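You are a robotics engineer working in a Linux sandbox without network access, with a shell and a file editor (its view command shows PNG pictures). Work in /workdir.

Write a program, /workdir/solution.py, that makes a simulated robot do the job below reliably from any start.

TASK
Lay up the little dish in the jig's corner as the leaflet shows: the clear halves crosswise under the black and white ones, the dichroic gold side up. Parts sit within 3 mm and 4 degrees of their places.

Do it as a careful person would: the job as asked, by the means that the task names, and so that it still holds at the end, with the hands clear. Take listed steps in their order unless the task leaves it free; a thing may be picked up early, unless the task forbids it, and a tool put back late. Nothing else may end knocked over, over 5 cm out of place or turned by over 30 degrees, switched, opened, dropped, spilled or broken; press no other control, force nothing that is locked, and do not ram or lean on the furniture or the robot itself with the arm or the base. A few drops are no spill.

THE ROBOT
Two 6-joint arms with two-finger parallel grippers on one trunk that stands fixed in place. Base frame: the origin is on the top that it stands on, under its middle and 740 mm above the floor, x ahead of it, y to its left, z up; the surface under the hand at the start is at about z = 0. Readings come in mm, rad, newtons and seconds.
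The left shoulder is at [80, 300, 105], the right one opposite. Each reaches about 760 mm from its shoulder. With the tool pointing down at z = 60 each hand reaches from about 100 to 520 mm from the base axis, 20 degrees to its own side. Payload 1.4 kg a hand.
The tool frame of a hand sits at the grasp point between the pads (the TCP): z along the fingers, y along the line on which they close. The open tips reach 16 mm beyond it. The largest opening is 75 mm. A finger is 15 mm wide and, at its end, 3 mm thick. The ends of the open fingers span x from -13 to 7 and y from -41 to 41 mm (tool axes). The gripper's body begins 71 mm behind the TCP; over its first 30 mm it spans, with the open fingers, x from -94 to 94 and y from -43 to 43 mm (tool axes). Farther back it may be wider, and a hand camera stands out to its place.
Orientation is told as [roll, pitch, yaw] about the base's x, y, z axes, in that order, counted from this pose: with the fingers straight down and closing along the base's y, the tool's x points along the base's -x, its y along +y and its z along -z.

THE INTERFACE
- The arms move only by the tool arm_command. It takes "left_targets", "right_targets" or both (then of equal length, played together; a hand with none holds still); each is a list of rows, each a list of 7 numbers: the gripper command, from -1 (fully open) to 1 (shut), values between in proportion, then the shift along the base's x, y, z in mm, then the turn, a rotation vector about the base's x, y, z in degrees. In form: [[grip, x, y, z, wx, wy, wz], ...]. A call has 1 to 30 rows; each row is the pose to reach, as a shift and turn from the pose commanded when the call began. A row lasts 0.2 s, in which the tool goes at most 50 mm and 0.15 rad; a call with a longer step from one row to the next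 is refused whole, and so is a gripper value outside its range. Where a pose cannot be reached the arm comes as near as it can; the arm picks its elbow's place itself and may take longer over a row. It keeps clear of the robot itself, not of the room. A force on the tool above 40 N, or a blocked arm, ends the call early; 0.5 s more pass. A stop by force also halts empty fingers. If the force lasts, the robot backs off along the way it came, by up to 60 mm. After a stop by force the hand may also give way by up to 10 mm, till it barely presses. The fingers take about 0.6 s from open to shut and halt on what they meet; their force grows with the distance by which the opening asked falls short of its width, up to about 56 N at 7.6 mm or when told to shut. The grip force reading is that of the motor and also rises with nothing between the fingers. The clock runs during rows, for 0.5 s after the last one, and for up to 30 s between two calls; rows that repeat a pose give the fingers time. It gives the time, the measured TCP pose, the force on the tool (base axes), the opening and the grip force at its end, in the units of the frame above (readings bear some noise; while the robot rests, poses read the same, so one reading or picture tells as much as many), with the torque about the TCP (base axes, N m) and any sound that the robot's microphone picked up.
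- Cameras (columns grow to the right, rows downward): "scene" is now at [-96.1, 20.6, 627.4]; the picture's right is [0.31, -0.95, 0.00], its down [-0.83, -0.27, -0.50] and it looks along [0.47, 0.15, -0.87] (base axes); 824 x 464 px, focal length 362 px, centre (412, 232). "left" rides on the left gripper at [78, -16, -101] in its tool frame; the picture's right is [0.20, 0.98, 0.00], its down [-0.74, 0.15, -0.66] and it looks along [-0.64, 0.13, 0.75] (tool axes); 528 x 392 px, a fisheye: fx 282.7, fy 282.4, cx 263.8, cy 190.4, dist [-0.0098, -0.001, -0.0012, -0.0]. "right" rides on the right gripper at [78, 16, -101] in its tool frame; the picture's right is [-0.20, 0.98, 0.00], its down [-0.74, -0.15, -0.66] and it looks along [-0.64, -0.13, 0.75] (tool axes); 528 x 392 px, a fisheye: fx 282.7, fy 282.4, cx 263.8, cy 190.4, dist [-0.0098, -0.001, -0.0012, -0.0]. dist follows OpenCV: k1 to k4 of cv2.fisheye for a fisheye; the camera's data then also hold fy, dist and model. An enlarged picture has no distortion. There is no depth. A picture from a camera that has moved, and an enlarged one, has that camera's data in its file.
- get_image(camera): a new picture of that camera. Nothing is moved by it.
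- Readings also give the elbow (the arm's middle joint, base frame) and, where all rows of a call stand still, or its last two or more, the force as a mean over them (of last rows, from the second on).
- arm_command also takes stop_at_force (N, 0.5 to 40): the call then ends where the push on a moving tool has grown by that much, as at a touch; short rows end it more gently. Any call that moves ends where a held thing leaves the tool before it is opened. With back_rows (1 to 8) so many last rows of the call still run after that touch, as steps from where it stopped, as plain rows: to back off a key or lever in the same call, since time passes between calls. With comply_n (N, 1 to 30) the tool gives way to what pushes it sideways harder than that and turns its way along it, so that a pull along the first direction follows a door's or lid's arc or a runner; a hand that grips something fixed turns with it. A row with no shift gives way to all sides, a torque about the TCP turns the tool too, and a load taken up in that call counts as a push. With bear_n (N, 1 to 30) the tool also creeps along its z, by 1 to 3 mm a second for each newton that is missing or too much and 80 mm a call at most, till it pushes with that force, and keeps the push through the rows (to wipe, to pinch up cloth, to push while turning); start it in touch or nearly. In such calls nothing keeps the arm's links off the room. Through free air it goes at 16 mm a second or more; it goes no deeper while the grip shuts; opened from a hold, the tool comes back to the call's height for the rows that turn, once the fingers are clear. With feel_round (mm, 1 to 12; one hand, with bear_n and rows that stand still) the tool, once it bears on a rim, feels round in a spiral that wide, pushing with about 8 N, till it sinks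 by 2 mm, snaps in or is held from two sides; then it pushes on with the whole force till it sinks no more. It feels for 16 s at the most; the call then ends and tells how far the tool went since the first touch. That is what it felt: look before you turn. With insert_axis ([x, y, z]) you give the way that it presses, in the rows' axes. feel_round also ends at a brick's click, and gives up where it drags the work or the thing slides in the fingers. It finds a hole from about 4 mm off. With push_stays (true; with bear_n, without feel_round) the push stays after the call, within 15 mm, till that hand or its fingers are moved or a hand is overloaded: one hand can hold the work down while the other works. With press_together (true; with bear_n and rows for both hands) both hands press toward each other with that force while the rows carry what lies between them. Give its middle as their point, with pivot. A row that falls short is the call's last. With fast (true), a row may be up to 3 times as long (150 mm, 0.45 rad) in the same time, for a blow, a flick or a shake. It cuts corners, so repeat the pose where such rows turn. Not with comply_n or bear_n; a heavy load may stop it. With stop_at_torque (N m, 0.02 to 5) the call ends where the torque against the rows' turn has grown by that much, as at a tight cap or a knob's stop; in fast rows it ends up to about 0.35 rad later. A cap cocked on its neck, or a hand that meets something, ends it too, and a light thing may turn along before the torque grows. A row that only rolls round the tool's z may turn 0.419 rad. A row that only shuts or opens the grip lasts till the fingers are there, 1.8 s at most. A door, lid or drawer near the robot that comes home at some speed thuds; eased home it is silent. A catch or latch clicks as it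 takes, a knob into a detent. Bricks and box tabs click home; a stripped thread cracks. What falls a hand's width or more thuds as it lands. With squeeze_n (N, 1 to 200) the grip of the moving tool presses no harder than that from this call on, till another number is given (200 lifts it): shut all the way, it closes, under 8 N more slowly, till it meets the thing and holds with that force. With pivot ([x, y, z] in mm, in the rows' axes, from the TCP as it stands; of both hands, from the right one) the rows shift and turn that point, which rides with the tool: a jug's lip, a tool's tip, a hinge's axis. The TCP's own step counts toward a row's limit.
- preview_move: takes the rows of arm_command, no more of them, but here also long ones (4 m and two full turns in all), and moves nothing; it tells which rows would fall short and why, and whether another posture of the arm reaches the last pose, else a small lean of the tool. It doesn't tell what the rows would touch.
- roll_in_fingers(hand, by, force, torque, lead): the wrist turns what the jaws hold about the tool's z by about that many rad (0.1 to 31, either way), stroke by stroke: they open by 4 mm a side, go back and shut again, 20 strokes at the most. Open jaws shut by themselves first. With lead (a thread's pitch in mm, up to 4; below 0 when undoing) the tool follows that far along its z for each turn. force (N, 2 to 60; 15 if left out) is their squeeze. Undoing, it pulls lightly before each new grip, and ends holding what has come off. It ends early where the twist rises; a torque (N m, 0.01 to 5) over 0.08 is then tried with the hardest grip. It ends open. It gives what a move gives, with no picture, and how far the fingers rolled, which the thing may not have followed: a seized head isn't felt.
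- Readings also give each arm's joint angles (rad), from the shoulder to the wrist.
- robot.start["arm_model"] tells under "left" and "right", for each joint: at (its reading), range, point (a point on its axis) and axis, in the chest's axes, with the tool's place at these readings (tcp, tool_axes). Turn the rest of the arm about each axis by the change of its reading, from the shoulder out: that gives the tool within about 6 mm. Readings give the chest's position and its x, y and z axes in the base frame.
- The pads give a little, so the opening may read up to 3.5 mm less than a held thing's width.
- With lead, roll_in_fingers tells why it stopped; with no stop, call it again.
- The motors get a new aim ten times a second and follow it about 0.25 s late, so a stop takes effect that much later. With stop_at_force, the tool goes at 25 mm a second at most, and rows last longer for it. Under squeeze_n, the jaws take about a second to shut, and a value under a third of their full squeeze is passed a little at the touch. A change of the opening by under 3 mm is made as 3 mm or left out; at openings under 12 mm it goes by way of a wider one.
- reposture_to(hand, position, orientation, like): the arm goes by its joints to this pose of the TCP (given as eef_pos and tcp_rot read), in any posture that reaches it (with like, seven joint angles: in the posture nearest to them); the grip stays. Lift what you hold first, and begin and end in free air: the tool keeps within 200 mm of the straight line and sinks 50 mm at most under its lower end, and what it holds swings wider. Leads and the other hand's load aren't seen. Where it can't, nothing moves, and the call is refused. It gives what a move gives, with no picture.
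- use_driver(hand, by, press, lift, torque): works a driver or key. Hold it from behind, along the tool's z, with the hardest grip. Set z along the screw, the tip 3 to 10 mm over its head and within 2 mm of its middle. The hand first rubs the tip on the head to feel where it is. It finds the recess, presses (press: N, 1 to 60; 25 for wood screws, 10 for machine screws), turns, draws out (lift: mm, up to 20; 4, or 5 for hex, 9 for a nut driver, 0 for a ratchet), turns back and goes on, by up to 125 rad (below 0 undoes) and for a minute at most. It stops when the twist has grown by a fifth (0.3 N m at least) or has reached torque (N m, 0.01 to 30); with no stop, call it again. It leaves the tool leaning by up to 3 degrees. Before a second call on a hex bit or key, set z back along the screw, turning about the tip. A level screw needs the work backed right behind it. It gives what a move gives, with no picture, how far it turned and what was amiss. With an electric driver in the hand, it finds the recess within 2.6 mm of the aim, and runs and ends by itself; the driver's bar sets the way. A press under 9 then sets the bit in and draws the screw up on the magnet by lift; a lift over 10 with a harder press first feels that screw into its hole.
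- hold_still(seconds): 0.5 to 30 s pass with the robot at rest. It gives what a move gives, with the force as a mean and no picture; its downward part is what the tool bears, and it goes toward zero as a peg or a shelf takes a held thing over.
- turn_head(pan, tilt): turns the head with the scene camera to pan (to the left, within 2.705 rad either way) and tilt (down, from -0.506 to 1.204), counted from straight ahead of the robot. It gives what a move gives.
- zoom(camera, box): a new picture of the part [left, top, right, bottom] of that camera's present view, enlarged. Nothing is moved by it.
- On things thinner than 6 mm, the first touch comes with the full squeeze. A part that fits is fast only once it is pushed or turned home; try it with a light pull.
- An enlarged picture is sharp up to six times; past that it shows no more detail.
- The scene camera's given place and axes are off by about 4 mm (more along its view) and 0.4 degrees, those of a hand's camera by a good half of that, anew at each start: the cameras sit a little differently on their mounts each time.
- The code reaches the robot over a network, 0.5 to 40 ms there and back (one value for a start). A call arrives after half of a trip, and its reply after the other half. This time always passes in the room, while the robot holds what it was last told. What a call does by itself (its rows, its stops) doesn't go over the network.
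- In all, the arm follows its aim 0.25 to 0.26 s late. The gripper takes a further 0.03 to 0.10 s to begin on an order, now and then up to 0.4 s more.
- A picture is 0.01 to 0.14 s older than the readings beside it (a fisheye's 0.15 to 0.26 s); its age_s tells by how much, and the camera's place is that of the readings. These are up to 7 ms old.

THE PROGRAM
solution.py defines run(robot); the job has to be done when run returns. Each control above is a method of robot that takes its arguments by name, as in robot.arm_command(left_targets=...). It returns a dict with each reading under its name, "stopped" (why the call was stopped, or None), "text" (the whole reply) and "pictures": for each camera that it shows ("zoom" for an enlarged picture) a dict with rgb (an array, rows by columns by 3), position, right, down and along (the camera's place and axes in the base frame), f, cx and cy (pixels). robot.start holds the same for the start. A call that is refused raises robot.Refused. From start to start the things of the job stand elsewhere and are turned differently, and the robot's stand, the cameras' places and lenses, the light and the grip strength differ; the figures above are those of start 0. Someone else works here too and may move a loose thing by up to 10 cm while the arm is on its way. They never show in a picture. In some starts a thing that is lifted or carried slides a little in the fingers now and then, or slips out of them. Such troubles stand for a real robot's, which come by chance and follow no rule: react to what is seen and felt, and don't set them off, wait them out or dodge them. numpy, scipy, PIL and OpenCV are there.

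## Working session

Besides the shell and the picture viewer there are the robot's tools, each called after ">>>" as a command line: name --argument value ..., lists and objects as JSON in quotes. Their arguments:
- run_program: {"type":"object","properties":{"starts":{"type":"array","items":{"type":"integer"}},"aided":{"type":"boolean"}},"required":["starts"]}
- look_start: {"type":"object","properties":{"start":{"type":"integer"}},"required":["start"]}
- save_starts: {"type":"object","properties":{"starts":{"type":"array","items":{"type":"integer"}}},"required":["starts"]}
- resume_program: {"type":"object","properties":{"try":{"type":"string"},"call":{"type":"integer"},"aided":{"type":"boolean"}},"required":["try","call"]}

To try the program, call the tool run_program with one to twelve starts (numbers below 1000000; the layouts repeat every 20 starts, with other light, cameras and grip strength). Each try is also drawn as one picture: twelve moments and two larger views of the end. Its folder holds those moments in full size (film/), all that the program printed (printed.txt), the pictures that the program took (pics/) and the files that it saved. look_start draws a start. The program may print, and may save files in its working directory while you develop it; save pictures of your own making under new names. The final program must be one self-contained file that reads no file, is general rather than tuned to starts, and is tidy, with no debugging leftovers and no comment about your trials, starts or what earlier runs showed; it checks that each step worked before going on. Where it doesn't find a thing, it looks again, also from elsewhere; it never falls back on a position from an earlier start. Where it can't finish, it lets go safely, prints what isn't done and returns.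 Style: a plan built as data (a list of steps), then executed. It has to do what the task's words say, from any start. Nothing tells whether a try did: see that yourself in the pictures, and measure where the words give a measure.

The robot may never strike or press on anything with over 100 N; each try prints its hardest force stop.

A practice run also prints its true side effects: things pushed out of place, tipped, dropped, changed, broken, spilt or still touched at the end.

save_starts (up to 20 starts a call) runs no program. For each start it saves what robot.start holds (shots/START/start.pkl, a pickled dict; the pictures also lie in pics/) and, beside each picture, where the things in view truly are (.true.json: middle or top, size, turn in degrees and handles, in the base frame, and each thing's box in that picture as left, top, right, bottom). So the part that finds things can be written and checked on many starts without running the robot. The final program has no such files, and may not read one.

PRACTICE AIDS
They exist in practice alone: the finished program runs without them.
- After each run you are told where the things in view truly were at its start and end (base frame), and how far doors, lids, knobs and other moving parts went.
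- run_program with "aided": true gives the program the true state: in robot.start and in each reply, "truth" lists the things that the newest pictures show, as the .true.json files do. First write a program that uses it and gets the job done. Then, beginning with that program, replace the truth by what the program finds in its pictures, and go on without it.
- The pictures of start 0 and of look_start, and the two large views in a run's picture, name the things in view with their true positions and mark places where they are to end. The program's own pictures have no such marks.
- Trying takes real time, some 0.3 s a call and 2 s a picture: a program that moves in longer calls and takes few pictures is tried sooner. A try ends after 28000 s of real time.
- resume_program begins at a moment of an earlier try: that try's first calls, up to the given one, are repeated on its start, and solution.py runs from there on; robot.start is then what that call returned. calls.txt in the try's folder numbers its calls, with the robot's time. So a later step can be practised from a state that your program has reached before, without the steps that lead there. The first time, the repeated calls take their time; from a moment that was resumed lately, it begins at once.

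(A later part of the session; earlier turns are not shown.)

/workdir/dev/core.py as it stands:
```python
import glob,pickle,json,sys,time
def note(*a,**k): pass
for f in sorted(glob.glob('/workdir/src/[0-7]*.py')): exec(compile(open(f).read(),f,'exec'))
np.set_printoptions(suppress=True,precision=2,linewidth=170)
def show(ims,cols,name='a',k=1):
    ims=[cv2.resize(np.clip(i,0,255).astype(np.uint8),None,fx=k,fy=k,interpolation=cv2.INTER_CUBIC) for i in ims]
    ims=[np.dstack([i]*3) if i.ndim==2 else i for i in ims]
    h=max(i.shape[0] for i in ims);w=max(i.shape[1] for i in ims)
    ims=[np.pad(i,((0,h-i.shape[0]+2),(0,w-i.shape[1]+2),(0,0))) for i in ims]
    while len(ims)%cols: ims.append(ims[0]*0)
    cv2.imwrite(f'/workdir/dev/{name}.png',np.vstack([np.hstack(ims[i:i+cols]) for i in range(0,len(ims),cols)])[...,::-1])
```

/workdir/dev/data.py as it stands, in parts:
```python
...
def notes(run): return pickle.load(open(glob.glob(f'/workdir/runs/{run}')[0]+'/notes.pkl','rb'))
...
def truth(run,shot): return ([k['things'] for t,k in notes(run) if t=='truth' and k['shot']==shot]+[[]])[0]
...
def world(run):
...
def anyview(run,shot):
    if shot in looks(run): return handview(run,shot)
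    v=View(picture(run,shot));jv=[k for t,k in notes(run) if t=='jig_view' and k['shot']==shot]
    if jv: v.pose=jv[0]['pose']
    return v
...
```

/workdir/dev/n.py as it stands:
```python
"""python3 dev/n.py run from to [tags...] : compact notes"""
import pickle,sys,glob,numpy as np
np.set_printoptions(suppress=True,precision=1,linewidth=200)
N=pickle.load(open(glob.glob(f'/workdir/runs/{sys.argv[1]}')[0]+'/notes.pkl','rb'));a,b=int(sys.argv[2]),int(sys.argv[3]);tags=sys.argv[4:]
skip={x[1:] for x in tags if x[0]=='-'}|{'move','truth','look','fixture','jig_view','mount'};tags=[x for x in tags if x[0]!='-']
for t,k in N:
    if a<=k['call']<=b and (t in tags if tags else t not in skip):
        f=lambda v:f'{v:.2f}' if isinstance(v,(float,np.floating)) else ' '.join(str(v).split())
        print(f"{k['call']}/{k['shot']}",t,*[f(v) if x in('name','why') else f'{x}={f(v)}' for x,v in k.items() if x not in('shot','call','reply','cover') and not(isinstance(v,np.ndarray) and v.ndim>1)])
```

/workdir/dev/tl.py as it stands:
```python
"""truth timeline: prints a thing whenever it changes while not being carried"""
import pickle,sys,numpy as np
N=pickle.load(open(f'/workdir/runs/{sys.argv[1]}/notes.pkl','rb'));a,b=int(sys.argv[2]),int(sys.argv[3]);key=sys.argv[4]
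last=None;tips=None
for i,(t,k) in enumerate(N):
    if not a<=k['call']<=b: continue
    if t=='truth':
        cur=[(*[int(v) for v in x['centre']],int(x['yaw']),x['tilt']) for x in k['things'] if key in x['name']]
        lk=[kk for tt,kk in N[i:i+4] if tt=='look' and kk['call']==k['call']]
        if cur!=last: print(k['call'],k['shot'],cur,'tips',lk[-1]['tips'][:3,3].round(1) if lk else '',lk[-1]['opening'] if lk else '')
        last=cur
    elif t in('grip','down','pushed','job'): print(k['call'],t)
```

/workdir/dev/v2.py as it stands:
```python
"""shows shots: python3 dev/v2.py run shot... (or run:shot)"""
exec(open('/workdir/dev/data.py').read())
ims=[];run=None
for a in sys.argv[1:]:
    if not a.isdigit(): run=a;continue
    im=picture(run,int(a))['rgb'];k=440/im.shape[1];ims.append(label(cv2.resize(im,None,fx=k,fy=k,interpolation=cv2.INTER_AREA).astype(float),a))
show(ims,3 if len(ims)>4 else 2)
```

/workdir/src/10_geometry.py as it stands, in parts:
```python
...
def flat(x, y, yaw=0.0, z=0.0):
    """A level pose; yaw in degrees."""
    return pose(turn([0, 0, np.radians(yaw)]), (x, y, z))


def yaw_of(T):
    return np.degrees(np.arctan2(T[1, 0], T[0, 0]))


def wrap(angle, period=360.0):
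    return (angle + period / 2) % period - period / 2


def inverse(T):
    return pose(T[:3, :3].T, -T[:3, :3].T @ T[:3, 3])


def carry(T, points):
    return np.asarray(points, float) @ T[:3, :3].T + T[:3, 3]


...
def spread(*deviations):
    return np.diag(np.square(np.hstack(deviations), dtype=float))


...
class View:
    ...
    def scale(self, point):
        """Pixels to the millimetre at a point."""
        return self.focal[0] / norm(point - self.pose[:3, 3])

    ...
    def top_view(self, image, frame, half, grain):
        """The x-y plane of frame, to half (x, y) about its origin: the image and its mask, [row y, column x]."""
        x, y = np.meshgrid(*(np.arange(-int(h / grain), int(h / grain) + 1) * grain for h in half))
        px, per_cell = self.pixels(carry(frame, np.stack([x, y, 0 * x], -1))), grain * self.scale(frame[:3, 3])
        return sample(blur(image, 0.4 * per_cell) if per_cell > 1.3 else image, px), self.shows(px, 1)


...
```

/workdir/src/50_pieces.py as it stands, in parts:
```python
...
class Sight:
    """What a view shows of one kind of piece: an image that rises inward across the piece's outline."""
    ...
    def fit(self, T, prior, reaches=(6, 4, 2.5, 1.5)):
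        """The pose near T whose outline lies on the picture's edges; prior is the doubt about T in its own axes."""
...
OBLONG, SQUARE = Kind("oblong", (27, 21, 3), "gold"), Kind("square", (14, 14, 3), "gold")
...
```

>>> run_program --starts '[360,361,364,367,369,371,373,375]' --aided true

```text
start 360: the program ran to its end; ended at 934 s after 622 calls; force stops 0; side effects: none; picture: runs/029_start360/film.png
truly, at the start (base frame, mm): clear glass half middle [341.0, 563.0, 21.0], turned -87.0 degrees; clear glass half middle [345.0, 473.0, 21.0], turned -87.0 degrees; black glass half middle [349.0, 383.0, 21.0], turned -87.0 degrees; white glass half middle [175.0, 15.0, 21.0], turned -62.0 degrees; broad dichroic bar middle [240.0, -43.0, 21.0], turned -62.0 degrees; slim dichroic bar middle [187.0, -71.0, 21.0], turned -62.0 degrees; dichroic oblong middle [273.0, -105.0, 21.0], turned -62.0 degrees; little dichroic square middle [220.0, -133.0, 21.0], turned -62.0 degrees; turquoise frit pebble middle [299.0, -155.0, 23.0], turned -62.0 degrees; turquoise frit pebble middle [246.0, -183.0, 23.0], turned -62.0 degrees; ribbed sheet rest middle [345.0, 473.0, 10.0], turned -87.0 degrees; sealed aqua frit jar middle [630.0, -220.0, 48.0], turned -102.0 degrees; lay-up leaflet middle [626.0, 140.0, 133.0], turned -79.0 degrees; sealed ivory frit jar middle [660.0, -320.0, 48.0], turned -82.0 degrees; ribbed offcut rest middle [222.0, -73.0, 10.0], turned -62.0 degrees
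truly, at the end (base frame, mm): clear glass half middle [315.0, 200.0, 14.0], turned 180.0 degrees; clear glass half middle [365.0, 200.0, 14.0], turned 0.0 degrees; black glass half middle [340.0, 225.0, 17.0], turned -90.0 degrees; white glass half middle [340.0, 175.0, 17.0], turned 90.0 degrees; broad dichroic bar middle [376.0, 226.0, 20.0], turned -90.0 degrees; slim dichroic bar middle [303.0, 224.0, 20.0], turned -90.0 degrees; dichroic oblong middle [348.0, 225.0, 20.0], turned -90.0 degrees; little dichroic square middle [322.0, 225.0, 20.0], turned -180.0 degrees; turquoise frit pebble middle [365.0, 175.0, 22.0], turned -32.0 degrees; turquoise frit pebble middle [315.0, 176.0, 22.0], turned 119.0 degrees; ribbed sheet rest middle [345.0, 473.0, 10.0], turned -87.0 degrees; ribbed offcut rest middle [221.0, -73.0, 10.0], turned -62.0 degrees; sealed aqua frit jar middle [630.0, -220.0, 48.0], turned -102.0 degrees; sealed ivory frit jar middle [660.0, -320.0, 48.0], turned -82.0 degrees; lay-up leaflet middle [626.0, 140.0, 133.0], turned -79.0 degrees
Starting over with this step: the clear half slipped out of the fingers.
Starting over with this step: the clear half slipped out of the fingers.
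The dish is laid up.

start 361: the program ran to its end; ended at 1361 s after 583 calls; force stops 0; side effects: none; picture: runs/029_start361/film.png
truly, at the start (base frame, mm): clear glass half middle [318.0, 377.0, 21.0], turned -84.0 degrees; clear glass half middle [327.0, 287.0, 21.0], turned -84.0 degrees; black glass half middle [337.0, 198.0, 21.0], turned -84.0 degrees; white glass half middle [281.0, -171.0, 21.0], turned -66.0 degrees; broad dichroic bar middle [342.0, -234.0, 21.0], turned -66.0 degrees; slim dichroic bar middle [287.0, -259.0, 21.0], turned -66.0 degrees; dichroic oblong middle [371.0, -298.0, 21.0], turned -66.0 degrees; little dichroic square middle [316.0, -322.0, 21.0], turned -66.0 degrees; turquoise frit pebble middle [394.0, -349.0, 23.0], turned -66.0 degrees; turquoise frit pebble middle [339.0, -373.0, 23.0], turned -66.0 degrees; ribbed sheet rest middle [327.0, 287.0, 10.0], turned -84.0 degrees; ribbed offcut rest middle [322.0, -263.0, 10.0], turned -66.0 degrees; sealed aqua frit jar middle [630.0, -370.0, 48.0], turned -102.0 degrees; sealed ivory frit jar middle [660.0, -470.0, 48.0], turned -82.0 degrees; lay-up leaflet middle [607.0, 8.0, 133.0], turned -106.0 degrees
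truly, at the end (base frame, mm): clear glass half middle [315.0, 50.0, 14.0], turned -180.0 degrees; clear glass half middle [365.0, 50.0, 14.0], turned -180.0 degrees; black glass half middle [337.0, 149.0, 12.0], turned -91.0 degrees; white glass half middle [281.0, -171.0, 21.0], turned -66.0 degrees; broad dichroic bar middle [342.0, -234.0, 21.0], turned -66.0 degrees; slim dichroic bar middle [287.0, -259.0, 21.0], turned -66.0 degrees; dichroic oblong middle [371.0, -298.0, 21.0], turned -66.0 degrees; little dichroic square middle [316.0, -322.0, 21.0], turned -66.0 degrees; turquoise frit pebble middle [394.0, -349.0, 23.0], turned -66.0 degrees; turquoise frit pebble middle [339.0, -373.0, 23.0], turned -66.0 degrees; ribbed sheet rest middle [328.0, 288.0, 10.0], turned -84.0 degrees; ribbed offcut rest middle [322.0, -263.0, 10.0], turned -66.0 degrees; sealed aqua frit jar middle [630.0, -370.0, 48.0], turned -102.0 degrees; sealed ivory frit jar middle [660.0, -470.0, 48.0], turned -82.0 degrees
Starting over with this step: the clear half slipped out of the fingers.
Starting over with this step: the black half slipped out of the fingers.
Starting over with this step: the fingers missed the black half.
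Starting over with this step: something is under the fingers.
Starting over with this step: there is no way to take the black half.
Starting over with this step: there is no way to take the black half.
Not in place: black half, white half, broad bar, slim bar, oblong, square, pebble, pebble.

start 364: the program ran to its end; ended at 886 s after 616 calls; force stops 0; side effects: none; picture: runs/029_start364/film.png
truly, at the start (base frame, mm): clear glass half middle [286.0, 474.0, 21.0], turned -99.0 degrees; clear glass half middle [272.0, 385.0, 21.0], turned -99.0 degrees; black glass half middle [258.0, 296.0, 21.0], turned -99.0 degrees; white glass half middle [170.0, -8.0, 21.0], turned -66.0 degrees; broad dichroic bar middle [231.0, -71.0, 21.0], turned -66.0 degrees; slim dichroic bar middle [177.0, -96.0, 21.0], turned -66.0 degrees; dichroic oblong middle [260.0, -135.0, 21.0], turned -66.0 degrees; little dichroic square middle [206.0, -159.0, 21.0], turned -66.0 degrees; turquoise frit pebble middle [283.0, -186.0, 23.0], turned -66.0 degrees; turquoise frit pebble middle [229.0, -210.0, 23.0], turned -66.0 degrees; lay-up leaflet middle [547.0, 196.0, 133.0], turned -76.0 degrees; ribbed sheet rest middle [272.0, 385.0, 10.0], turned -99.0 degrees; sealed aqua frit jar middle [630.0, -320.0, 48.0], turned -102.0 degrees; ribbed offcut rest middle [211.0, -100.0, 10.0], turned -66.0 degrees; sealed ivory frit jar middle [660.0, -420.0, 48.0], turned -82.0 degrees
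truly, at the end (base frame, mm): clear glass half middle [315.0, 100.0, 14.0], turned 180.0 degrees; clear glass half middle [365.0, 100.0, 14.0], turned 180.0 degrees; black glass half middle [340.0, 125.0, 17.0], turned -90.0 degrees; white glass half middle [340.0, 75.0, 17.0], turned 90.0 degrees; broad dichroic bar middle [375.0, 126.0, 20.0], turned -90.0 degrees; slim dichroic bar middle [302.0, 125.0, 20.0], turned -90.0 degrees; dichroic oblong middle [349.0, 127.0, 20.0], turned -90.0 degrees; little dichroic square middle [322.0, 127.0, 20.0], turned -176.0 degrees; turquoise frit pebble middle [364.0, 76.0, 22.0], turned 113.0 degrees; turquoise frit pebble middle [315.0, 76.0, 22.0], turned -7.0 degrees; ribbed sheet rest middle [272.0, 385.0, 10.0], turned -99.0 degrees; ribbed offcut rest middle [211.0, -100.0, 10.0], turned -66.0 degrees; lay-up leaflet middle [547.0, 196.0, 133.0], turned -76.0 degrees; sealed aqua frit jar middle [630.0, -320.0, 48.0], turned -102.0 degrees; sealed ivory frit jar middle [660.0, -420.0, 48.0], turned -82.0 degrees
Starting over with this step: the clear half slipped out of the fingers.
Starting over with this step: the clear half slipped out of the fingers.
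Starting over with this step: the white half slipped out of the fingers.
The dish is laid up.

start 367: the program ran to its end; ended at 1723 s after 1222 calls; force stops 0; side effects: none; picture: runs/029_start367/film.png
truly, at the start (base frame, mm): clear glass half middle [227.0, 8.0, 21.0], turned -118.0 degrees; clear glass half middle [186.0, -72.0, 21.0], turned -118.0 degrees; black glass half middle [144.0, -151.0, 21.0], turned -118.0 degrees; white glass half middle [324.0, -437.0, 21.0], turned -109.0 degrees; broad dichroic bar middle [326.0, -525.0, 21.0], turned -109.0 degrees; slim dichroic bar middle [269.0, -505.0, 21.0], turned -109.0 degrees; dichroic oblong middle [303.0, -591.0, 21.0], turned -109.0 degrees; little dichroic square middle [246.0, -571.0, 21.0], turned -109.0 degrees; turquoise frit pebble middle [285.0, -644.0, 23.0], turned -109.0 degrees; turquoise frit pebble middle [228.0, -624.0, 23.0], turned -109.0 degrees; ribbed offcut rest middle [291.0, -532.0, 10.0], turned -109.0 degrees; ribbed sheet rest middle [186.0, -72.0, 10.0], turned -118.0 degrees
truly, at the end (base frame, mm): clear glass half middle [315.0, -200.0, 14.0], turned 0.0 degrees; clear glass half middle [365.0, -200.0, 14.0], turned 0.0 degrees; black glass half middle [340.0, -175.0, 17.0], turned 90.0 degrees; white glass half middle [340.0, -225.0, 17.0], turned -90.0 degrees; broad dichroic bar middle [376.0, -175.0, 20.0], turned -90.0 degrees; slim dichroic bar middle [301.0, -175.0, 20.0], turned -91.0 degrees; dichroic oblong middle [349.0, -175.0, 20.0], turned -90.0 degrees; little dichroic square middle [322.0, -175.0, 20.0], turned 90.0 degrees; turquoise frit pebble middle [314.0, -224.0, 22.0], turned -139.0 degrees; turquoise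 frit pebble middle [365.0, -224.0, 22.0], turned -96.0 degrees; ribbed offcut rest middle [291.0, -532.0, 10.0], turned -109.0 degrees; ribbed sheet rest middle [186.0, -72.0, 10.0], turned -118.0 degrees; lay-up leaflet middle [594.0, -148.0, 133.0], turned -100.0 degrees
Starting over with this step: the black half slipped out of the fingers.
Starting over with this step: the fingers missed the black half.
Starting over with this step: the broad bar slipped out of the fingers.
Starting over with this step: the broad bar slipped out of the fingers.
Starting over with this step: the slim bar slipped out of the fingers.
Starting over with this step: the square slipped out of the fingers.
Starting over with this step: the pebble slipped out of the fingers.
The dish is laid up.

start 369: the program ran to its end; ended at 779 s after 536 calls; force stops 0; side effects: none; picture: runs/029_start369/film.png
truly, at the start (base frame, mm): clear glass half middle [248.0, 399.0, 21.0], turned -60.0 degrees; clear glass half middle [294.0, 321.0, 21.0], turned -60.0 degrees; black glass half middle [339.0, 243.0, 21.0], turned -60.0 degrees; white glass half middle [202.0, -147.0, 21.0], turned -60.0 degrees; broad dichroic bar middle [269.0, -203.0, 21.0], turned -60.0 degrees; slim dichroic bar middle [217.0, -233.0, 21.0], turned -60.0 degrees; dichroic oblong middle [303.0, -264.0, 21.0], turned -60.0 degrees; little dichroic square middle [251.0, -294.0, 21.0], turned -60.0 degrees; turquoise frit pebble middle [331.0, -313.0, 23.0], turned -60.0 degrees; turquoise frit pebble middle [279.0, -343.0, 23.0], turned -60.0 degrees; ribbed sheet rest middle [294.0, 321.0, 10.0], turned -60.0 degrees; ribbed offcut rest middle [252.0, -234.0, 10.0], turned -60.0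 degrees; sealed aqua frit jar middle [630.0, -370.0, 48.0], turned -102.0 degrees; lay-up leaflet middle [602.0, -43.0, 133.0], turned -100.0 degrees; sealed ivory frit jar middle [660.0, -470.0, 48.0], turned -82.0 degrees
truly, at the end (base frame, mm): clear glass half middle [315.0, 50.0, 14.0], turned 180.0 degrees; clear glass half middle [365.0, 50.0, 14.0], turned 180.0 degrees; black glass half middle [340.0, 75.0, 17.0], turned -90.0 degrees; white glass half middle [340.0, 25.0, 17.0], turned 90.0 degrees; broad dichroic bar middle [376.0, 76.0, 20.0], turned 90.0 degrees; slim dichroic bar middle [302.0, 75.0, 20.0], turned 90.0 degrees; dichroic oblong middle [349.0, 77.0, 20.0], turned -91.0 degrees; little dichroic square middle [323.0, 75.0, 20.0], turned -89.0 degrees; turquoise frit pebble middle [367.0, 26.0, 22.0], turned -1.0 degrees; turquoise frit pebble middle [314.0, 25.0, 22.0], turned 5.0 degrees; ribbed sheet rest middle [294.0, 321.0, 10.0], turned -60.0 degrees; ribbed offcut rest middle [252.0, -234.0, 10.0], turned -60.0 degrees; sealed aqua frit jar middle [630.0, -370.0, 48.0], turned -102.0 degrees; sealed ivory frit jar middle [660.0, -470.0, 48.0], turned -82.0 degrees
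Starting over with this step: the black half slipped out of the fingers.
Starting over with this step: the white half slipped out of the fingers.
Starting over with this step: the pebble slipped out of the fingers.
The dish is laid up.

start 371: the program ran to its end; ended at 1180 s after 757 calls; force stops 0; side effects: none; picture: runs/029_start371/film.png
truly, at the start (base frame, mm): clear glass half middle [243.0, 546.0, 21.0], turned -93.0 degrees; clear glass half middle [239.0, 456.0, 21.0], turned -93.0 degrees; black glass half middle [235.0, 366.0, 21.0], turned -93.0 degrees; white glass half middle [280.0, 21.0, 21.0], turned -92.0 degrees; broad dichroic bar middle [307.0, -62.0, 21.0], turned -92.0 degrees; slim dichroic bar middle [247.0, -60.0, 21.0], turned -92.0 degrees; dichroic oblong middle [305.0, -132.0, 21.0], turned -92.0 degrees; little dichroic square middle [245.0, -130.0, 21.0], turned -92.0 degrees; turquoise frit pebble middle [303.0, -188.0, 23.0], turned -92.0 degrees; turquoise frit pebble middle [243.0, -186.0, 23.0], turned -92.0 degrees; lay-up leaflet middle [598.0, 165.0, 133.0], turned -88.0 degrees; ribbed sheet rest middle [239.0, 456.0, 10.0], turned -93.0 degrees; sealed aqua frit jar middle [630.0, -220.0, 48.0], turned -102.0 degrees; sealed ivory frit jar middle [660.0, -320.0, 48.0], turned -82.0 degrees; ribbed offcut rest middle [277.0, -79.0, 10.0], turned -92.0 degrees
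truly, at the end (base frame, mm): clear glass half middle [315.0, 200.0, 14.0], turned 180.0 degrees; clear glass half middle [365.0, 200.0, 14.0], turned 180.0 degrees; black glass half middle [340.0, 225.0, 17.0], turned -90.0 degrees; white glass half middle [340.0, 175.0, 17.0], turned -90.0 degrees; broad dichroic bar middle [376.0, 225.0, 20.0], turned -90.0 degrees; slim dichroic bar middle [302.0, 226.0, 20.0], turned 90.0 degrees; dichroic oblong middle [349.0, 225.0, 20.0], turned -90.0 degrees; little dichroic square middle [322.0, 224.0, 20.0], turned 0.0 degrees; turquoise frit pebble middle [365.0, 175.0, 22.0], turned -64.0 degrees; turquoise frit pebble middle [315.0, 175.0, 22.0], turned 118.0 degrees; ribbed sheet rest middle [239.0, 456.0, 10.0], turned -93.0 degrees; ribbed offcut rest middle [277.0, -79.0, 10.0], turned -92.0 degrees; lay-up leaflet middle [598.0, 165.0, 133.0], turned -88.0 degrees; sealed aqua frit jar middle [630.0, -220.0, 48.0], turned -102.0 degrees; sealed ivory frit jar middle [660.0, -320.0, 48.0], turned -82.0 degrees
Starting over with this step: the clear half slipped out of the fingers.
Starting over with this step: the clear half slipped out of the fingers.
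Starting over with this step: the slim bar slipped out of the fingers.
Starting over with this step: the slim bar has moved.
The dish is laid up.

start 373: the program ran to its end; ended at 705 s after 495 calls; force stops 0; side effects: none; picture: runs/029_start373/film.png
truly, at the start (base frame, mm): clear glass half middle [223.0, 87.0, 21.0], turned -103.0 degrees; clear glass half middle [202.0, 0.0, 21.0], turned -103.0 degrees; black glass half middle [181.0, -88.0, 21.0], turned -103.0 degrees; white glass half middle [303.0, -376.0, 21.0], turned -80.0 degrees; broad dichroic bar middle [347.0, -452.0, 21.0], turned -80.0 degrees; slim dichroic bar middle [288.0, -462.0, 21.0], turned -80.0 degrees; dichroic oblong middle [359.0, -521.0, 21.0], turned -80.0 degrees; little dichroic square middle [300.0, -531.0, 21.0], turned -80.0 degrees; turquoise frit pebble middle [369.0, -576.0, 23.0], turned -80.0 degrees; turquoise frit pebble middle [310.0, -586.0, 23.0], turned -80.0 degrees; ribbed offcut rest middle [320.0, -475.0, 10.0], turned -80.0 degrees; ribbed sheet rest middle [202.0, 0.0, 10.0], turned -103.0 degrees; sealed aqua frit jar middle [630.0, -620.0, 48.0], turned -102.0 degrees
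truly, at the end (base frame, mm): clear glass half middle [315.0, -200.0, 14.0], turned 0.0 degrees; clear glass half middle [365.0, -200.0, 14.0], turned 0.0 degrees; black glass half middle [340.0, -175.0, 17.0], turned 90.0 degrees; white glass half middle [340.0, -226.0, 17.0], turned 90.0 degrees; broad dichroic bar middle [376.0, -176.0, 20.0], turned -90.0 degrees; slim dichroic bar middle [302.0, -175.0, 20.0], turned -90.0 degrees; dichroic oblong middle [350.0, -175.0, 20.0], turned -90.0 degrees; little dichroic square middle [323.0, -175.0, 20.0], turned 179.0 degrees; turquoise frit pebble middle [365.0, -225.0, 22.0], turned -17.0 degrees; turquoise frit pebble middle [314.0, -224.0, 22.0], turned -109.0 degrees; ribbed offcut rest middle [321.0, -481.0, 10.0], turned -80.0 degrees; lay-up leaflet middle [573.0, -312.0, 133.0], turned -100.0 degrees; ribbed sheet rest middle [202.0, 0.0, 10.0], turned -103.0 degrees
Starting over with this step: the black half slipped out of the fingers.
Starting over with this step: the white half slipped out of the fingers.
Starting over with this step: the oblong slipped out of the fingers.
The dish is laid up.

start 375: the program ran to its end; ended at 912 s after 617 calls; force stops 0; side effects: none; picture: runs/029_start375/film.png
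truly, at the start (base frame, mm): clear glass half middle [299.0, 339.0, 21.0], turned -117.0 degrees; clear glass half middle [258.0, 259.0, 21.0], turned -117.0 degrees; black glass half middle [218.0, 179.0, 21.0], turned -117.0 degrees; white glass half middle [234.0, -157.0, 21.0], turned -99.0 degrees; broad dichroic bar middle [250.0, -243.0, 21.0], turned -99.0 degrees; slim dichroic bar middle [191.0, -234.0, 21.0], turned -99.0 degrees; dichroic oblong middle [239.0, -312.0, 21.0], turned -99.0 degrees; little dichroic square middle [180.0, -303.0, 21.0], turned -99.0 degrees; turquoise frit pebble middle [231.0, -368.0, 23.0], turned -99.0 degrees; ribbed sheet rest middle [258.0, 259.0, 10.0], turned -117.0 degrees; ribbed offcut rest middle [218.0, -256.0, 10.0], turned -99.0 degrees; sealed aqua frit jar middle [630.0, -420.0, 48.0], turned -102.0 degrees; lay-up leaflet middle [545.0, -4.0, 133.0], turned -85.0 degrees; sealed ivory frit jar middle [660.0, -520.0, 48.0], turned -82.0 degrees
truly, at the end (base frame, mm): clear glass half middle [315.0, 0.0, 14.0], turned -180.0 degrees; clear glass half middle [365.0, 0.0, 14.0], turned -180.0 degrees; black glass half middle [340.0, 25.0, 17.0], turned -90.0 degrees; white glass half middle [340.0, -25.0, 17.0], turned -90.0 degrees; broad dichroic bar middle [375.0, 25.0, 20.0], turned -91.0 degrees; slim dichroic bar middle [302.0, 25.0, 20.0], turned -90.0 degrees; dichroic oblong middle [350.0, 23.0, 20.0], turned -90.0 degrees; little dichroic square middle [324.0, 25.0, 20.0], turned 180.0 degrees; turquoise frit pebble middle [366.0, -25.0, 22.0], turned -42.0 degrees; turquoise frit pebble middle [314.0, -25.0, 22.0], turned 112.0 degrees; ribbed sheet rest middle [258.0, 259.0, 10.0], turned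 -117.0 degrees; ribbed offcut rest middle [225.0, -270.0, 10.0], turned -98.0 degrees; sealed aqua frit jar middle [630.0, -420.0, 48.0], turned -102.0 degrees; sealed ivory frit jar middle [660.0, -520.0, 48.0], turned -82.0 degrees
Starting over with this step: the clear half slipped out of the fingers.
Starting over with this step: the black half slipped out of the fingers.
Starting over with this step: the oblong slipped out of the fingers.
Starting over with this step: the pebble slipped out of the fingers.
Starting over with this step: the pebble isn't where it was.
The dish is laid up.
```

```bash
cd /workdir && python3 dev/n.py 029_start364 0 2000 state | tail -1 | cut -c200-420;  python3 dev/n.py 029_start364 0 2000 confirm load| grep square | cut -c1-120; python3 dev/tl.py 029_start364 0 2000 square | cut -c1-100| tail -8; python3 dev/tl.py 029_start375 0 2000 offcut | grep -v pushed | cut -c1-100; python3 dev/tl.py 029_start373 0 2000 offcut | grep -v pushed | cut -c1-100; python3 dev/tl.py 029_start361 200 2000 black | cut -c1-100;  python3 dev/n.py 029_start361 200 2000 grasp shove pushed gripped TROUBLE | cut -c1-160
```

```text
, -2.3, -0.4, 1.8), ('peb', -1.2, 0.3, 0.0), ('peb', -1.1, 0.0, 0.0)]
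487/171 confirm square pro=1.00 contra=0.00 d=[ 0.3 -0.4 -0. -0. -0. 0.3]
491/172 confirm square pro=1.00 contra=0.00 d=[-0.2 0.5 -0. 0. -0. -0.3]
509/176 confirm square pro=1.00 contra=0.00 d=[-0.6 -2.5 -0. -0. 0. -0.3]
512/177 confirm square pro=1.00 contra=0.00 d=[-0.1 0. 0. 0. 0. -0.3]
525/180 confirm square pro=1.00 contra=0.00 d=[-0.3 0. -0. -0. -0. -0.8]
539/183 load square pro=0.16 contra=0.00 d=[ 0.2 0. 0. -0. 0. 0. ]
541/184 load square pro=0.16 contra=0.00 d=[-0.7 0. -0. -0. -0. 0. ]
555/187 confirm square pro=1.00 contra=0.00 d=[ 0.5 1.5 0. 0. -0. 1.2]
585/195 confirm square pro=1.00 contra=0.00 d=[-0. -0. -0. 0. -0. 0.3]
616/205 confirm square pro=1.00 contra=0.00 d=[-0. 0. -0. -0. -0. 0.1]
542 184 [(321, 128, 23, -179, 1)] tips  
543 184 [(323, 126, 22, -179, 2)] tips  
544 184 [(324, 125, 25, -179, 2)] tips  
545 184 [(324, 126, 24, -179, 2)] tips  
547 185 [(322, 127, 23, -179, 1)] tips  
548 185 [(323, 126, 25, -179, 2)] tips  
549 185 [(322, 127, 25, -179, 1)] tips  
551 186 [(322, 127, 20, -176, 0)] tips  
1 0 [(218, -256, 10, -99, 0)] tips  
512 172 [(225, -270, 10, -98, 0)] tips  
1 0 [(320, -475, 10, -80, 0)] tips  
31 19 [] tips  
45 24 [(320, -475, 10, -80, 0)] tips  
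84 36 [] tips  
96 39 [(320, -475, 10, -80, 0)] tips  
258 92 [(321, -475, 10, -80, 0)] tips  
259 92 [(321, -476, 10, -80, 0)] tips  
265 93 [(321, -481, 10, -80, 0)] tips  
200 84 [(337, 198, 21, -84, 0)] tips  
200 pushed
211 pushed
229 92 [(337, 199, 51, -84, 0)] tips  
230 92 [(337, 152, 14, -86, 0)] tips  
301 115 [(356, 153, 13, -86, 13)] tips  
301 pushed
302 115 [(356, 153, 13, -86, 25)] tips  
319 121 [(361, 151, 12, -89, 21)] tips  
319 pushed
358 136 [(340, 149, 12, -90, 21)] tips  
358 pushed
375 pushed
398 pushed
422 163 [(350, 149, 12, -91, 20)] tips  
422 pushed
440 pushed
455 172 [(361, 149, 11, -91, 19)] tips  
455 pushed
478 180 [(340, 149, 12, -91, 20)] tips  
478 pushed
497 pushed
516 pushed
531 195 [(347, 149, 12, -91, 20)] tips  
531 pushed
548 200 [(337, 149, 12, -91, 20)] tips  
548 pushed
563 pushed
565 204 [(337, 149, 12, -91, 21)] tips  
578 pushed
200/84 pushed clear half side=left way=9.04 tips=13.35 want=47.98 got=48.30 yielded=2.56
211/87 pushed clear half side=left way=5.25 tips=12.24 want=38.07 got=38.10 yielded=2.77
216/88 grasp black half side=left shift=0 angle=0 gap=8.00 lean=0 risk=0 foot=-1.60 at=[343.2 200.5 19. ] to=[340.2 68.5 15. ]
228/92 gripped black half opening=49.70 off=[ 0.2 -0.1 1.9] tips=-3.48
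231/92 TROUBLE the black half slipped out of the fingers
240/97 grasp black half side=left shift=30 angle=0 gap=3.50 lean=0 risk=1 foot=0.50 at=[343.9 154.3 12. ] to=[340.2 68.5 15. ]
256/101 gripped black half opening=43.00 off=[ 1.2 0.7 -3.1] tips=0.04
269/103 gripped black half opening=45.10 off=[ 0.3 0.5 -3.6] tips=0.04
281/105 gripped black half opening=45.10 off=[-0.2 -0.9 -4.2] tips=0.04
283/105 TROUBLE the fingers missed the black half
292/112 shove options=[972, 1000, 119, 7]
301/115 pushed black half side=left way=20.00 tips=11.84 want=69.07 got=69.30 yielded=1.22
306/116 shove options=[951, 1000, 84, 7]
319/121 pushed black half side=left way=20.00 tips=13.67 want=68.27 got=68.20 yielded=0
324/122 grasp black half side=left shift=30 angle=0 gap=3.50 lean=8 risk=1 foot=0.50 at=[381. 156.6 11.7] to=[340.2 68.5 15. ]
341/127 TROUBLE something is under the fingers
349/133 shove options=[70, 1000, 91, 1000]
358/136 pushed black half side=left way=20.00 tips=6.83 want=67.59 got=67.50 yielded=1.42
363/137 shove options=[49, 1000, 112, 1000]
375/141 pushed black half side=left way=20.00 tips=7.52 want=66.48 got=66.50 yielded=0.10
380/142 shove options=[1000, 1000, 1000, 1000]
380/142 TROUBLE there is no way to take the black half
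386/148 shove options=[49, 1000, 112, 1000]
398/152 pushed black half side=left way=20.00 tips=7.43 want=65.82 got=66.10 yielded=1.05
403/153 shove options=[1000, 1000, 1000, 1000]
403/153 TROUBLE there is no way to take the black half
409/159 shove options=[1000, 1000, 112, 1000]
422/163 pushed black half side=left way=20.00 tips=11.88 want=69.40 got=69.30 yielded=0
427/164 shove options=[70, 1000, 91, 1000]
440/168 pushed black half side=left way=20.00 tips=8.54 want=66.15 got=66.10 yielded=0.13
445/169 shove options=[1000, 1000, 112, 1000]
455/172 pushed black half side=left way=20.00 tips=9.80 want=66.60 got=66.80 yielded=1.72
460/173 shove options=[70, 1000, 91, 1000]
478/180 pushed black half side=left way=20.00 tips=7.19 want=67.02 got=66.80 yielded=2.07
483/181 shove options=[1000, 1000, 112, 1000]
497/186 pushed black half side=left way=20.00 tips=11.81 want=68.92 got=69.30 yielded=0.29
502/187 shove options=[70, 1000, 91, 1000]
516/191 pushed black half side=left way=20.00 tips=8.85 want=65.76 got=65.50 yielded=1.92
521/192 shove options=[1000, 1000, 112, 1000]
531/195 pushed black half side=left way=20.00 tips=12.41 want=66.79 got=66.10 yielded=0.44
536/196 shove options=[70, 1000, 91, 1000]
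548/200 pushed black half side=left way=20.00 tips=8.48 want=67.55 got=67.50 yielded=0
553/201 shove options=[1000, 1000, 112, 1000]
563/204 pushed black half side=left way=20.00 tips=11.33 want=67.50 got=67.90 yielded=0
568/205 shove options=[70, 1000, 91, 1000]
578/209 pushed black half side=left way=20.00 tips=8.79 want=66.56 got=66.80 yielded=0.97
```

```bash
cd /workdir && python3 dev/v2.py 029_start361 96 101 112 136 029_start364 187 205; python3 dev/n.py 029_start361 230 300 search confirm | grep black | cut -c1-170 | head -14; python3 dev/n.py 029_start375 470 515 -hidden | grep -v -E "confirm|state" | cut -c1-150 | tail -16; python3 dev/n.py 029_start373 235 266 -hidden | grep -v -E "confirm|state" | cut -c1-150 | tail -12
```

```text
240/97 confirm black half pro=0.00 contra=1.00 d=[ 2.9 0.1 0. -0. -0. 1.2]
240/97 search black half over=0 radius=110 pro=0.91 contra=0.09 at=[343.9 154.3 12. ] yaw=3.39 tilt=0.06
243/98 confirm black half pro=0.76 contra=0.06 d=[-0.9 -3.2 0. -0. -0. -0.6]
243/98 search black half over=0 radius=35 pro=0.77 contra=0.06 at=[342.9 151.1 12. ] yaw=2.63 tilt=0.01
246/99 confirm black half pro=0.87 contra=0.00 d=[ 1.1 -0.5 -0. 0. 0. -1.3]
248/100 confirm black half pro=0.86 contra=0.01 d=[ 0.3 -0.2 -0. 0. 0. -0.4]
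260/102 confirm black half pro=0.85 contra=0.00 d=[-0.2 0.5 -0. -0. -0. -0.2]
273/104 confirm black half pro=0.85 contra=0.00 d=[-0.1 -0.1 -0. -0. 0. 0.1]
290/110 search black half over=0 radius=85 pro=0.84 contra=0.16 at=[342.2 154.8 10.9] yaw=3.40 tilt=25.42
291/111 search black half over=0 radius=125 pro=0.91 contra=0.09 at=[341. 154.2 11.7] yaw=3.42 tilt=19.24
482/156 released pebble at=[ 310.6 -147.9 54.6] tips=51.09
490/161 search pebble over=0 radius=85 pro=1.00 contra=0.00 at=[ 234.8 -331. 12. ] yaw=0.00 tilt=0.00
490/161 search pebble over=180 radius=85 pro=0.00 contra=1.00 at=[ 232.7 -330.2 12. ] yaw=0.00 tilt=0.00
490/161 search pebble over=90 radius=85 pro=1.00 contra=0.00 at=[ 232.8 -328.2 12. ] yaw=-30.59 tilt=0.00
491/162 grasp pebble side=right shift=0 angle=0 gap=8.00 lean=0 risk=0 foot=0.50 at=[ 234.8 -331. 12. ] to=[319.8 -27.1 18. ]
494/163 TROUBLE the pebble isn't where it was
502/168 search pebble over=0 radius=85 pro=1.00 contra=0.00 at=[ 234.5 -330.3 12. ] yaw=0.00 tilt=0.00
502/168 search pebble over=0 radius=85 pro=0.00 contra=1.00 at=[ 223.2 -409.2 0. ] yaw=0.00 tilt=0.00
502/168 search pebble over=180 radius=85 pro=0.00 contra=1.00 at=[ 232.7 -330.4 12. ] yaw=0.00 tilt=0.00
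502/168 search pebble over=180 radius=85 pro=0.00 contra=1.00 at=[ 215.5 -405.7 -0. ] yaw=0.00 tilt=0.00
502/168 search pebble over=90 radius=85 pro=1.00 contra=0.00 at=[ 232.7 -329.7 12. ] yaw=-61.23 tilt=0.00
502/168 search pebble over=90 radius=85 pro=0.00 contra=1.00 at=[ 219.8 -405.7 0. ] yaw=-119.90 tilt=0.00
504/169 shove options=[28, 14, 14, 993]
509/171 steer k=1.00 off=[-0.2 1.3 1.3 -0. 0.1 -0. ] strain=0.93
511/172 steer k=1.00 off=[-0.4 0.2 -0.4 -0. -0. 0.2] strain=-0.10
512/172 pushed pebble side=right way=14 tips=12.29 want=56.73 got=56.20 yielded=1.80
239/86 search white half over=0 radius=85 pro=1.00 contra=0.00 at=[ 304.4 -311.3 7.5] yaw=10.41 tilt=14.34
240/87 grasp white half side=right shift=0 angle=0 gap=3.50 lean=-8 risk=1 foot=0.50 at=[ 304.4 -311.3 7.5] to=[ 336.8 -236.8 15. ]
246/89 steer k=1.00 off=[ 0.7 0.4 1. -1.3 -0.9 -0.1] strain=1.18
248/90 steer k=1.10 off=[ 0.1 2.1 -1.7 1.7 1. 0.7] strain=-0.83
250/91 steer k=1.20 off=[ 0.5 -0.9 -0.4 -0.6 -0.3 -0.2] strain=-0.66
254/92 steer k=1.00 off=[-0.9 2.3 2.6 0.5 0.3 -0.1] strain=6.18
260/93 steer k=1.10 off=[-0.3 0.8 -0. -0.1 0.1 0.1] strain=4.30
264/93 gripped white half opening=44.60 off=[ 0.5 -4.3 -2.6] tips=0.96
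```

View /workdir/dev/a.png

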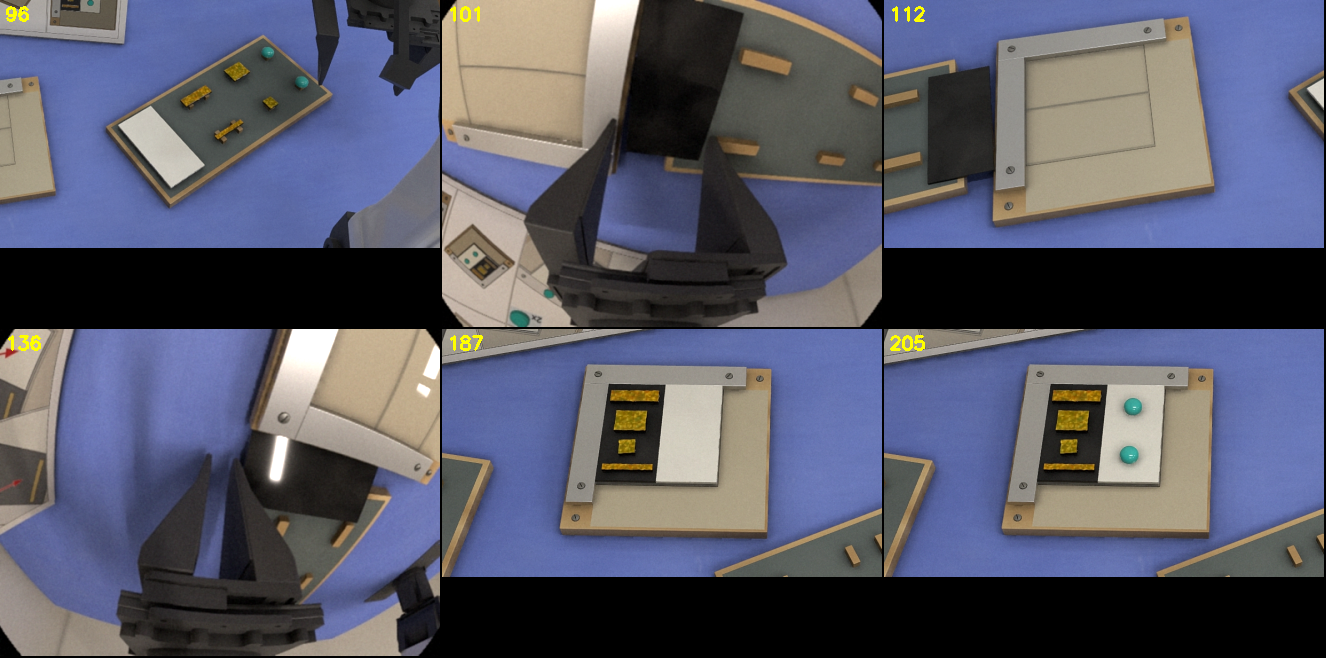

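```bash
cd /workdir && cat > dev/t67.py <<'E'
exec(open('/workdir/dev/data.py').read())
run='029_start364';F=world(run);ims=[]
for shot in (187,195,205):
    v=anyview(run,shot);k=[k for t,k in notes(run) if t=='confirm' and k['shot']==shot and k['name']=='square'][0];T=k['pose']
    s=Sight(v,SQUARE,F);J=F[0].pose
    print(shot,'scale',v.scale(T[:3,3]).round(2),'yaw',wrap(yaw_of(T)-yaw_of(J),90).round(2),[wrap(yaw_of(s.fit(T@flat(0,0,a),spread(5,5,.1,.2,.2,6)))-yaw_of(J),90).round(1) for a in(-6,-3,0,3,6)])
    U=flat(*T[:2,3],yaw_of(J),T[2,3]+3)
    for im in (v.rgb*1.5,s.image*200):
        t=v.top_view(im.astype(np.float32),U,(11,11),.1)[0];t=np.clip(t if t.ndim==3 else np.dstack([t]*3),0,255).astype(np.uint8).copy()
        c=carry(inverse(U)@T,SQUARE.shape)[[0,1,3,2],:2]*10+110;cv2.polylines(t,[c.round().astype(np.int32)],True,(255,0,0),1);ims.append(t[::-1])
show(ims,6)
print([x for x in truth(run,205) if 'square' in x['name']])
E
python3 dev/t67.py
```

```text
187 scale 2.2 yaw 1.35 [np.float64(0.2), np.float64(1.0), np.float64(1.6), np.float64(3.7), np.float64(5.7)]
195 scale 2.2 yaw 1.61 [np.float64(-0.3), np.float64(0.7), np.float64(1.6), np.float64(3.7), np.float64(6.1)]
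205 scale 2.2 yaw 1.76 [np.float64(-0.3), np.float64(0.7), np.float64(1.8), np.float64(3.9), np.float64(6.0)]
[{'name': 'little dichroic square', 'centre': [322.0, 127.0, 20.0], 'size': [14.0, 14.0, 3.0], 'yaw': -176.0, 'tilt': 0, 'foot_top_z': [18.0, 21.0]}]
```

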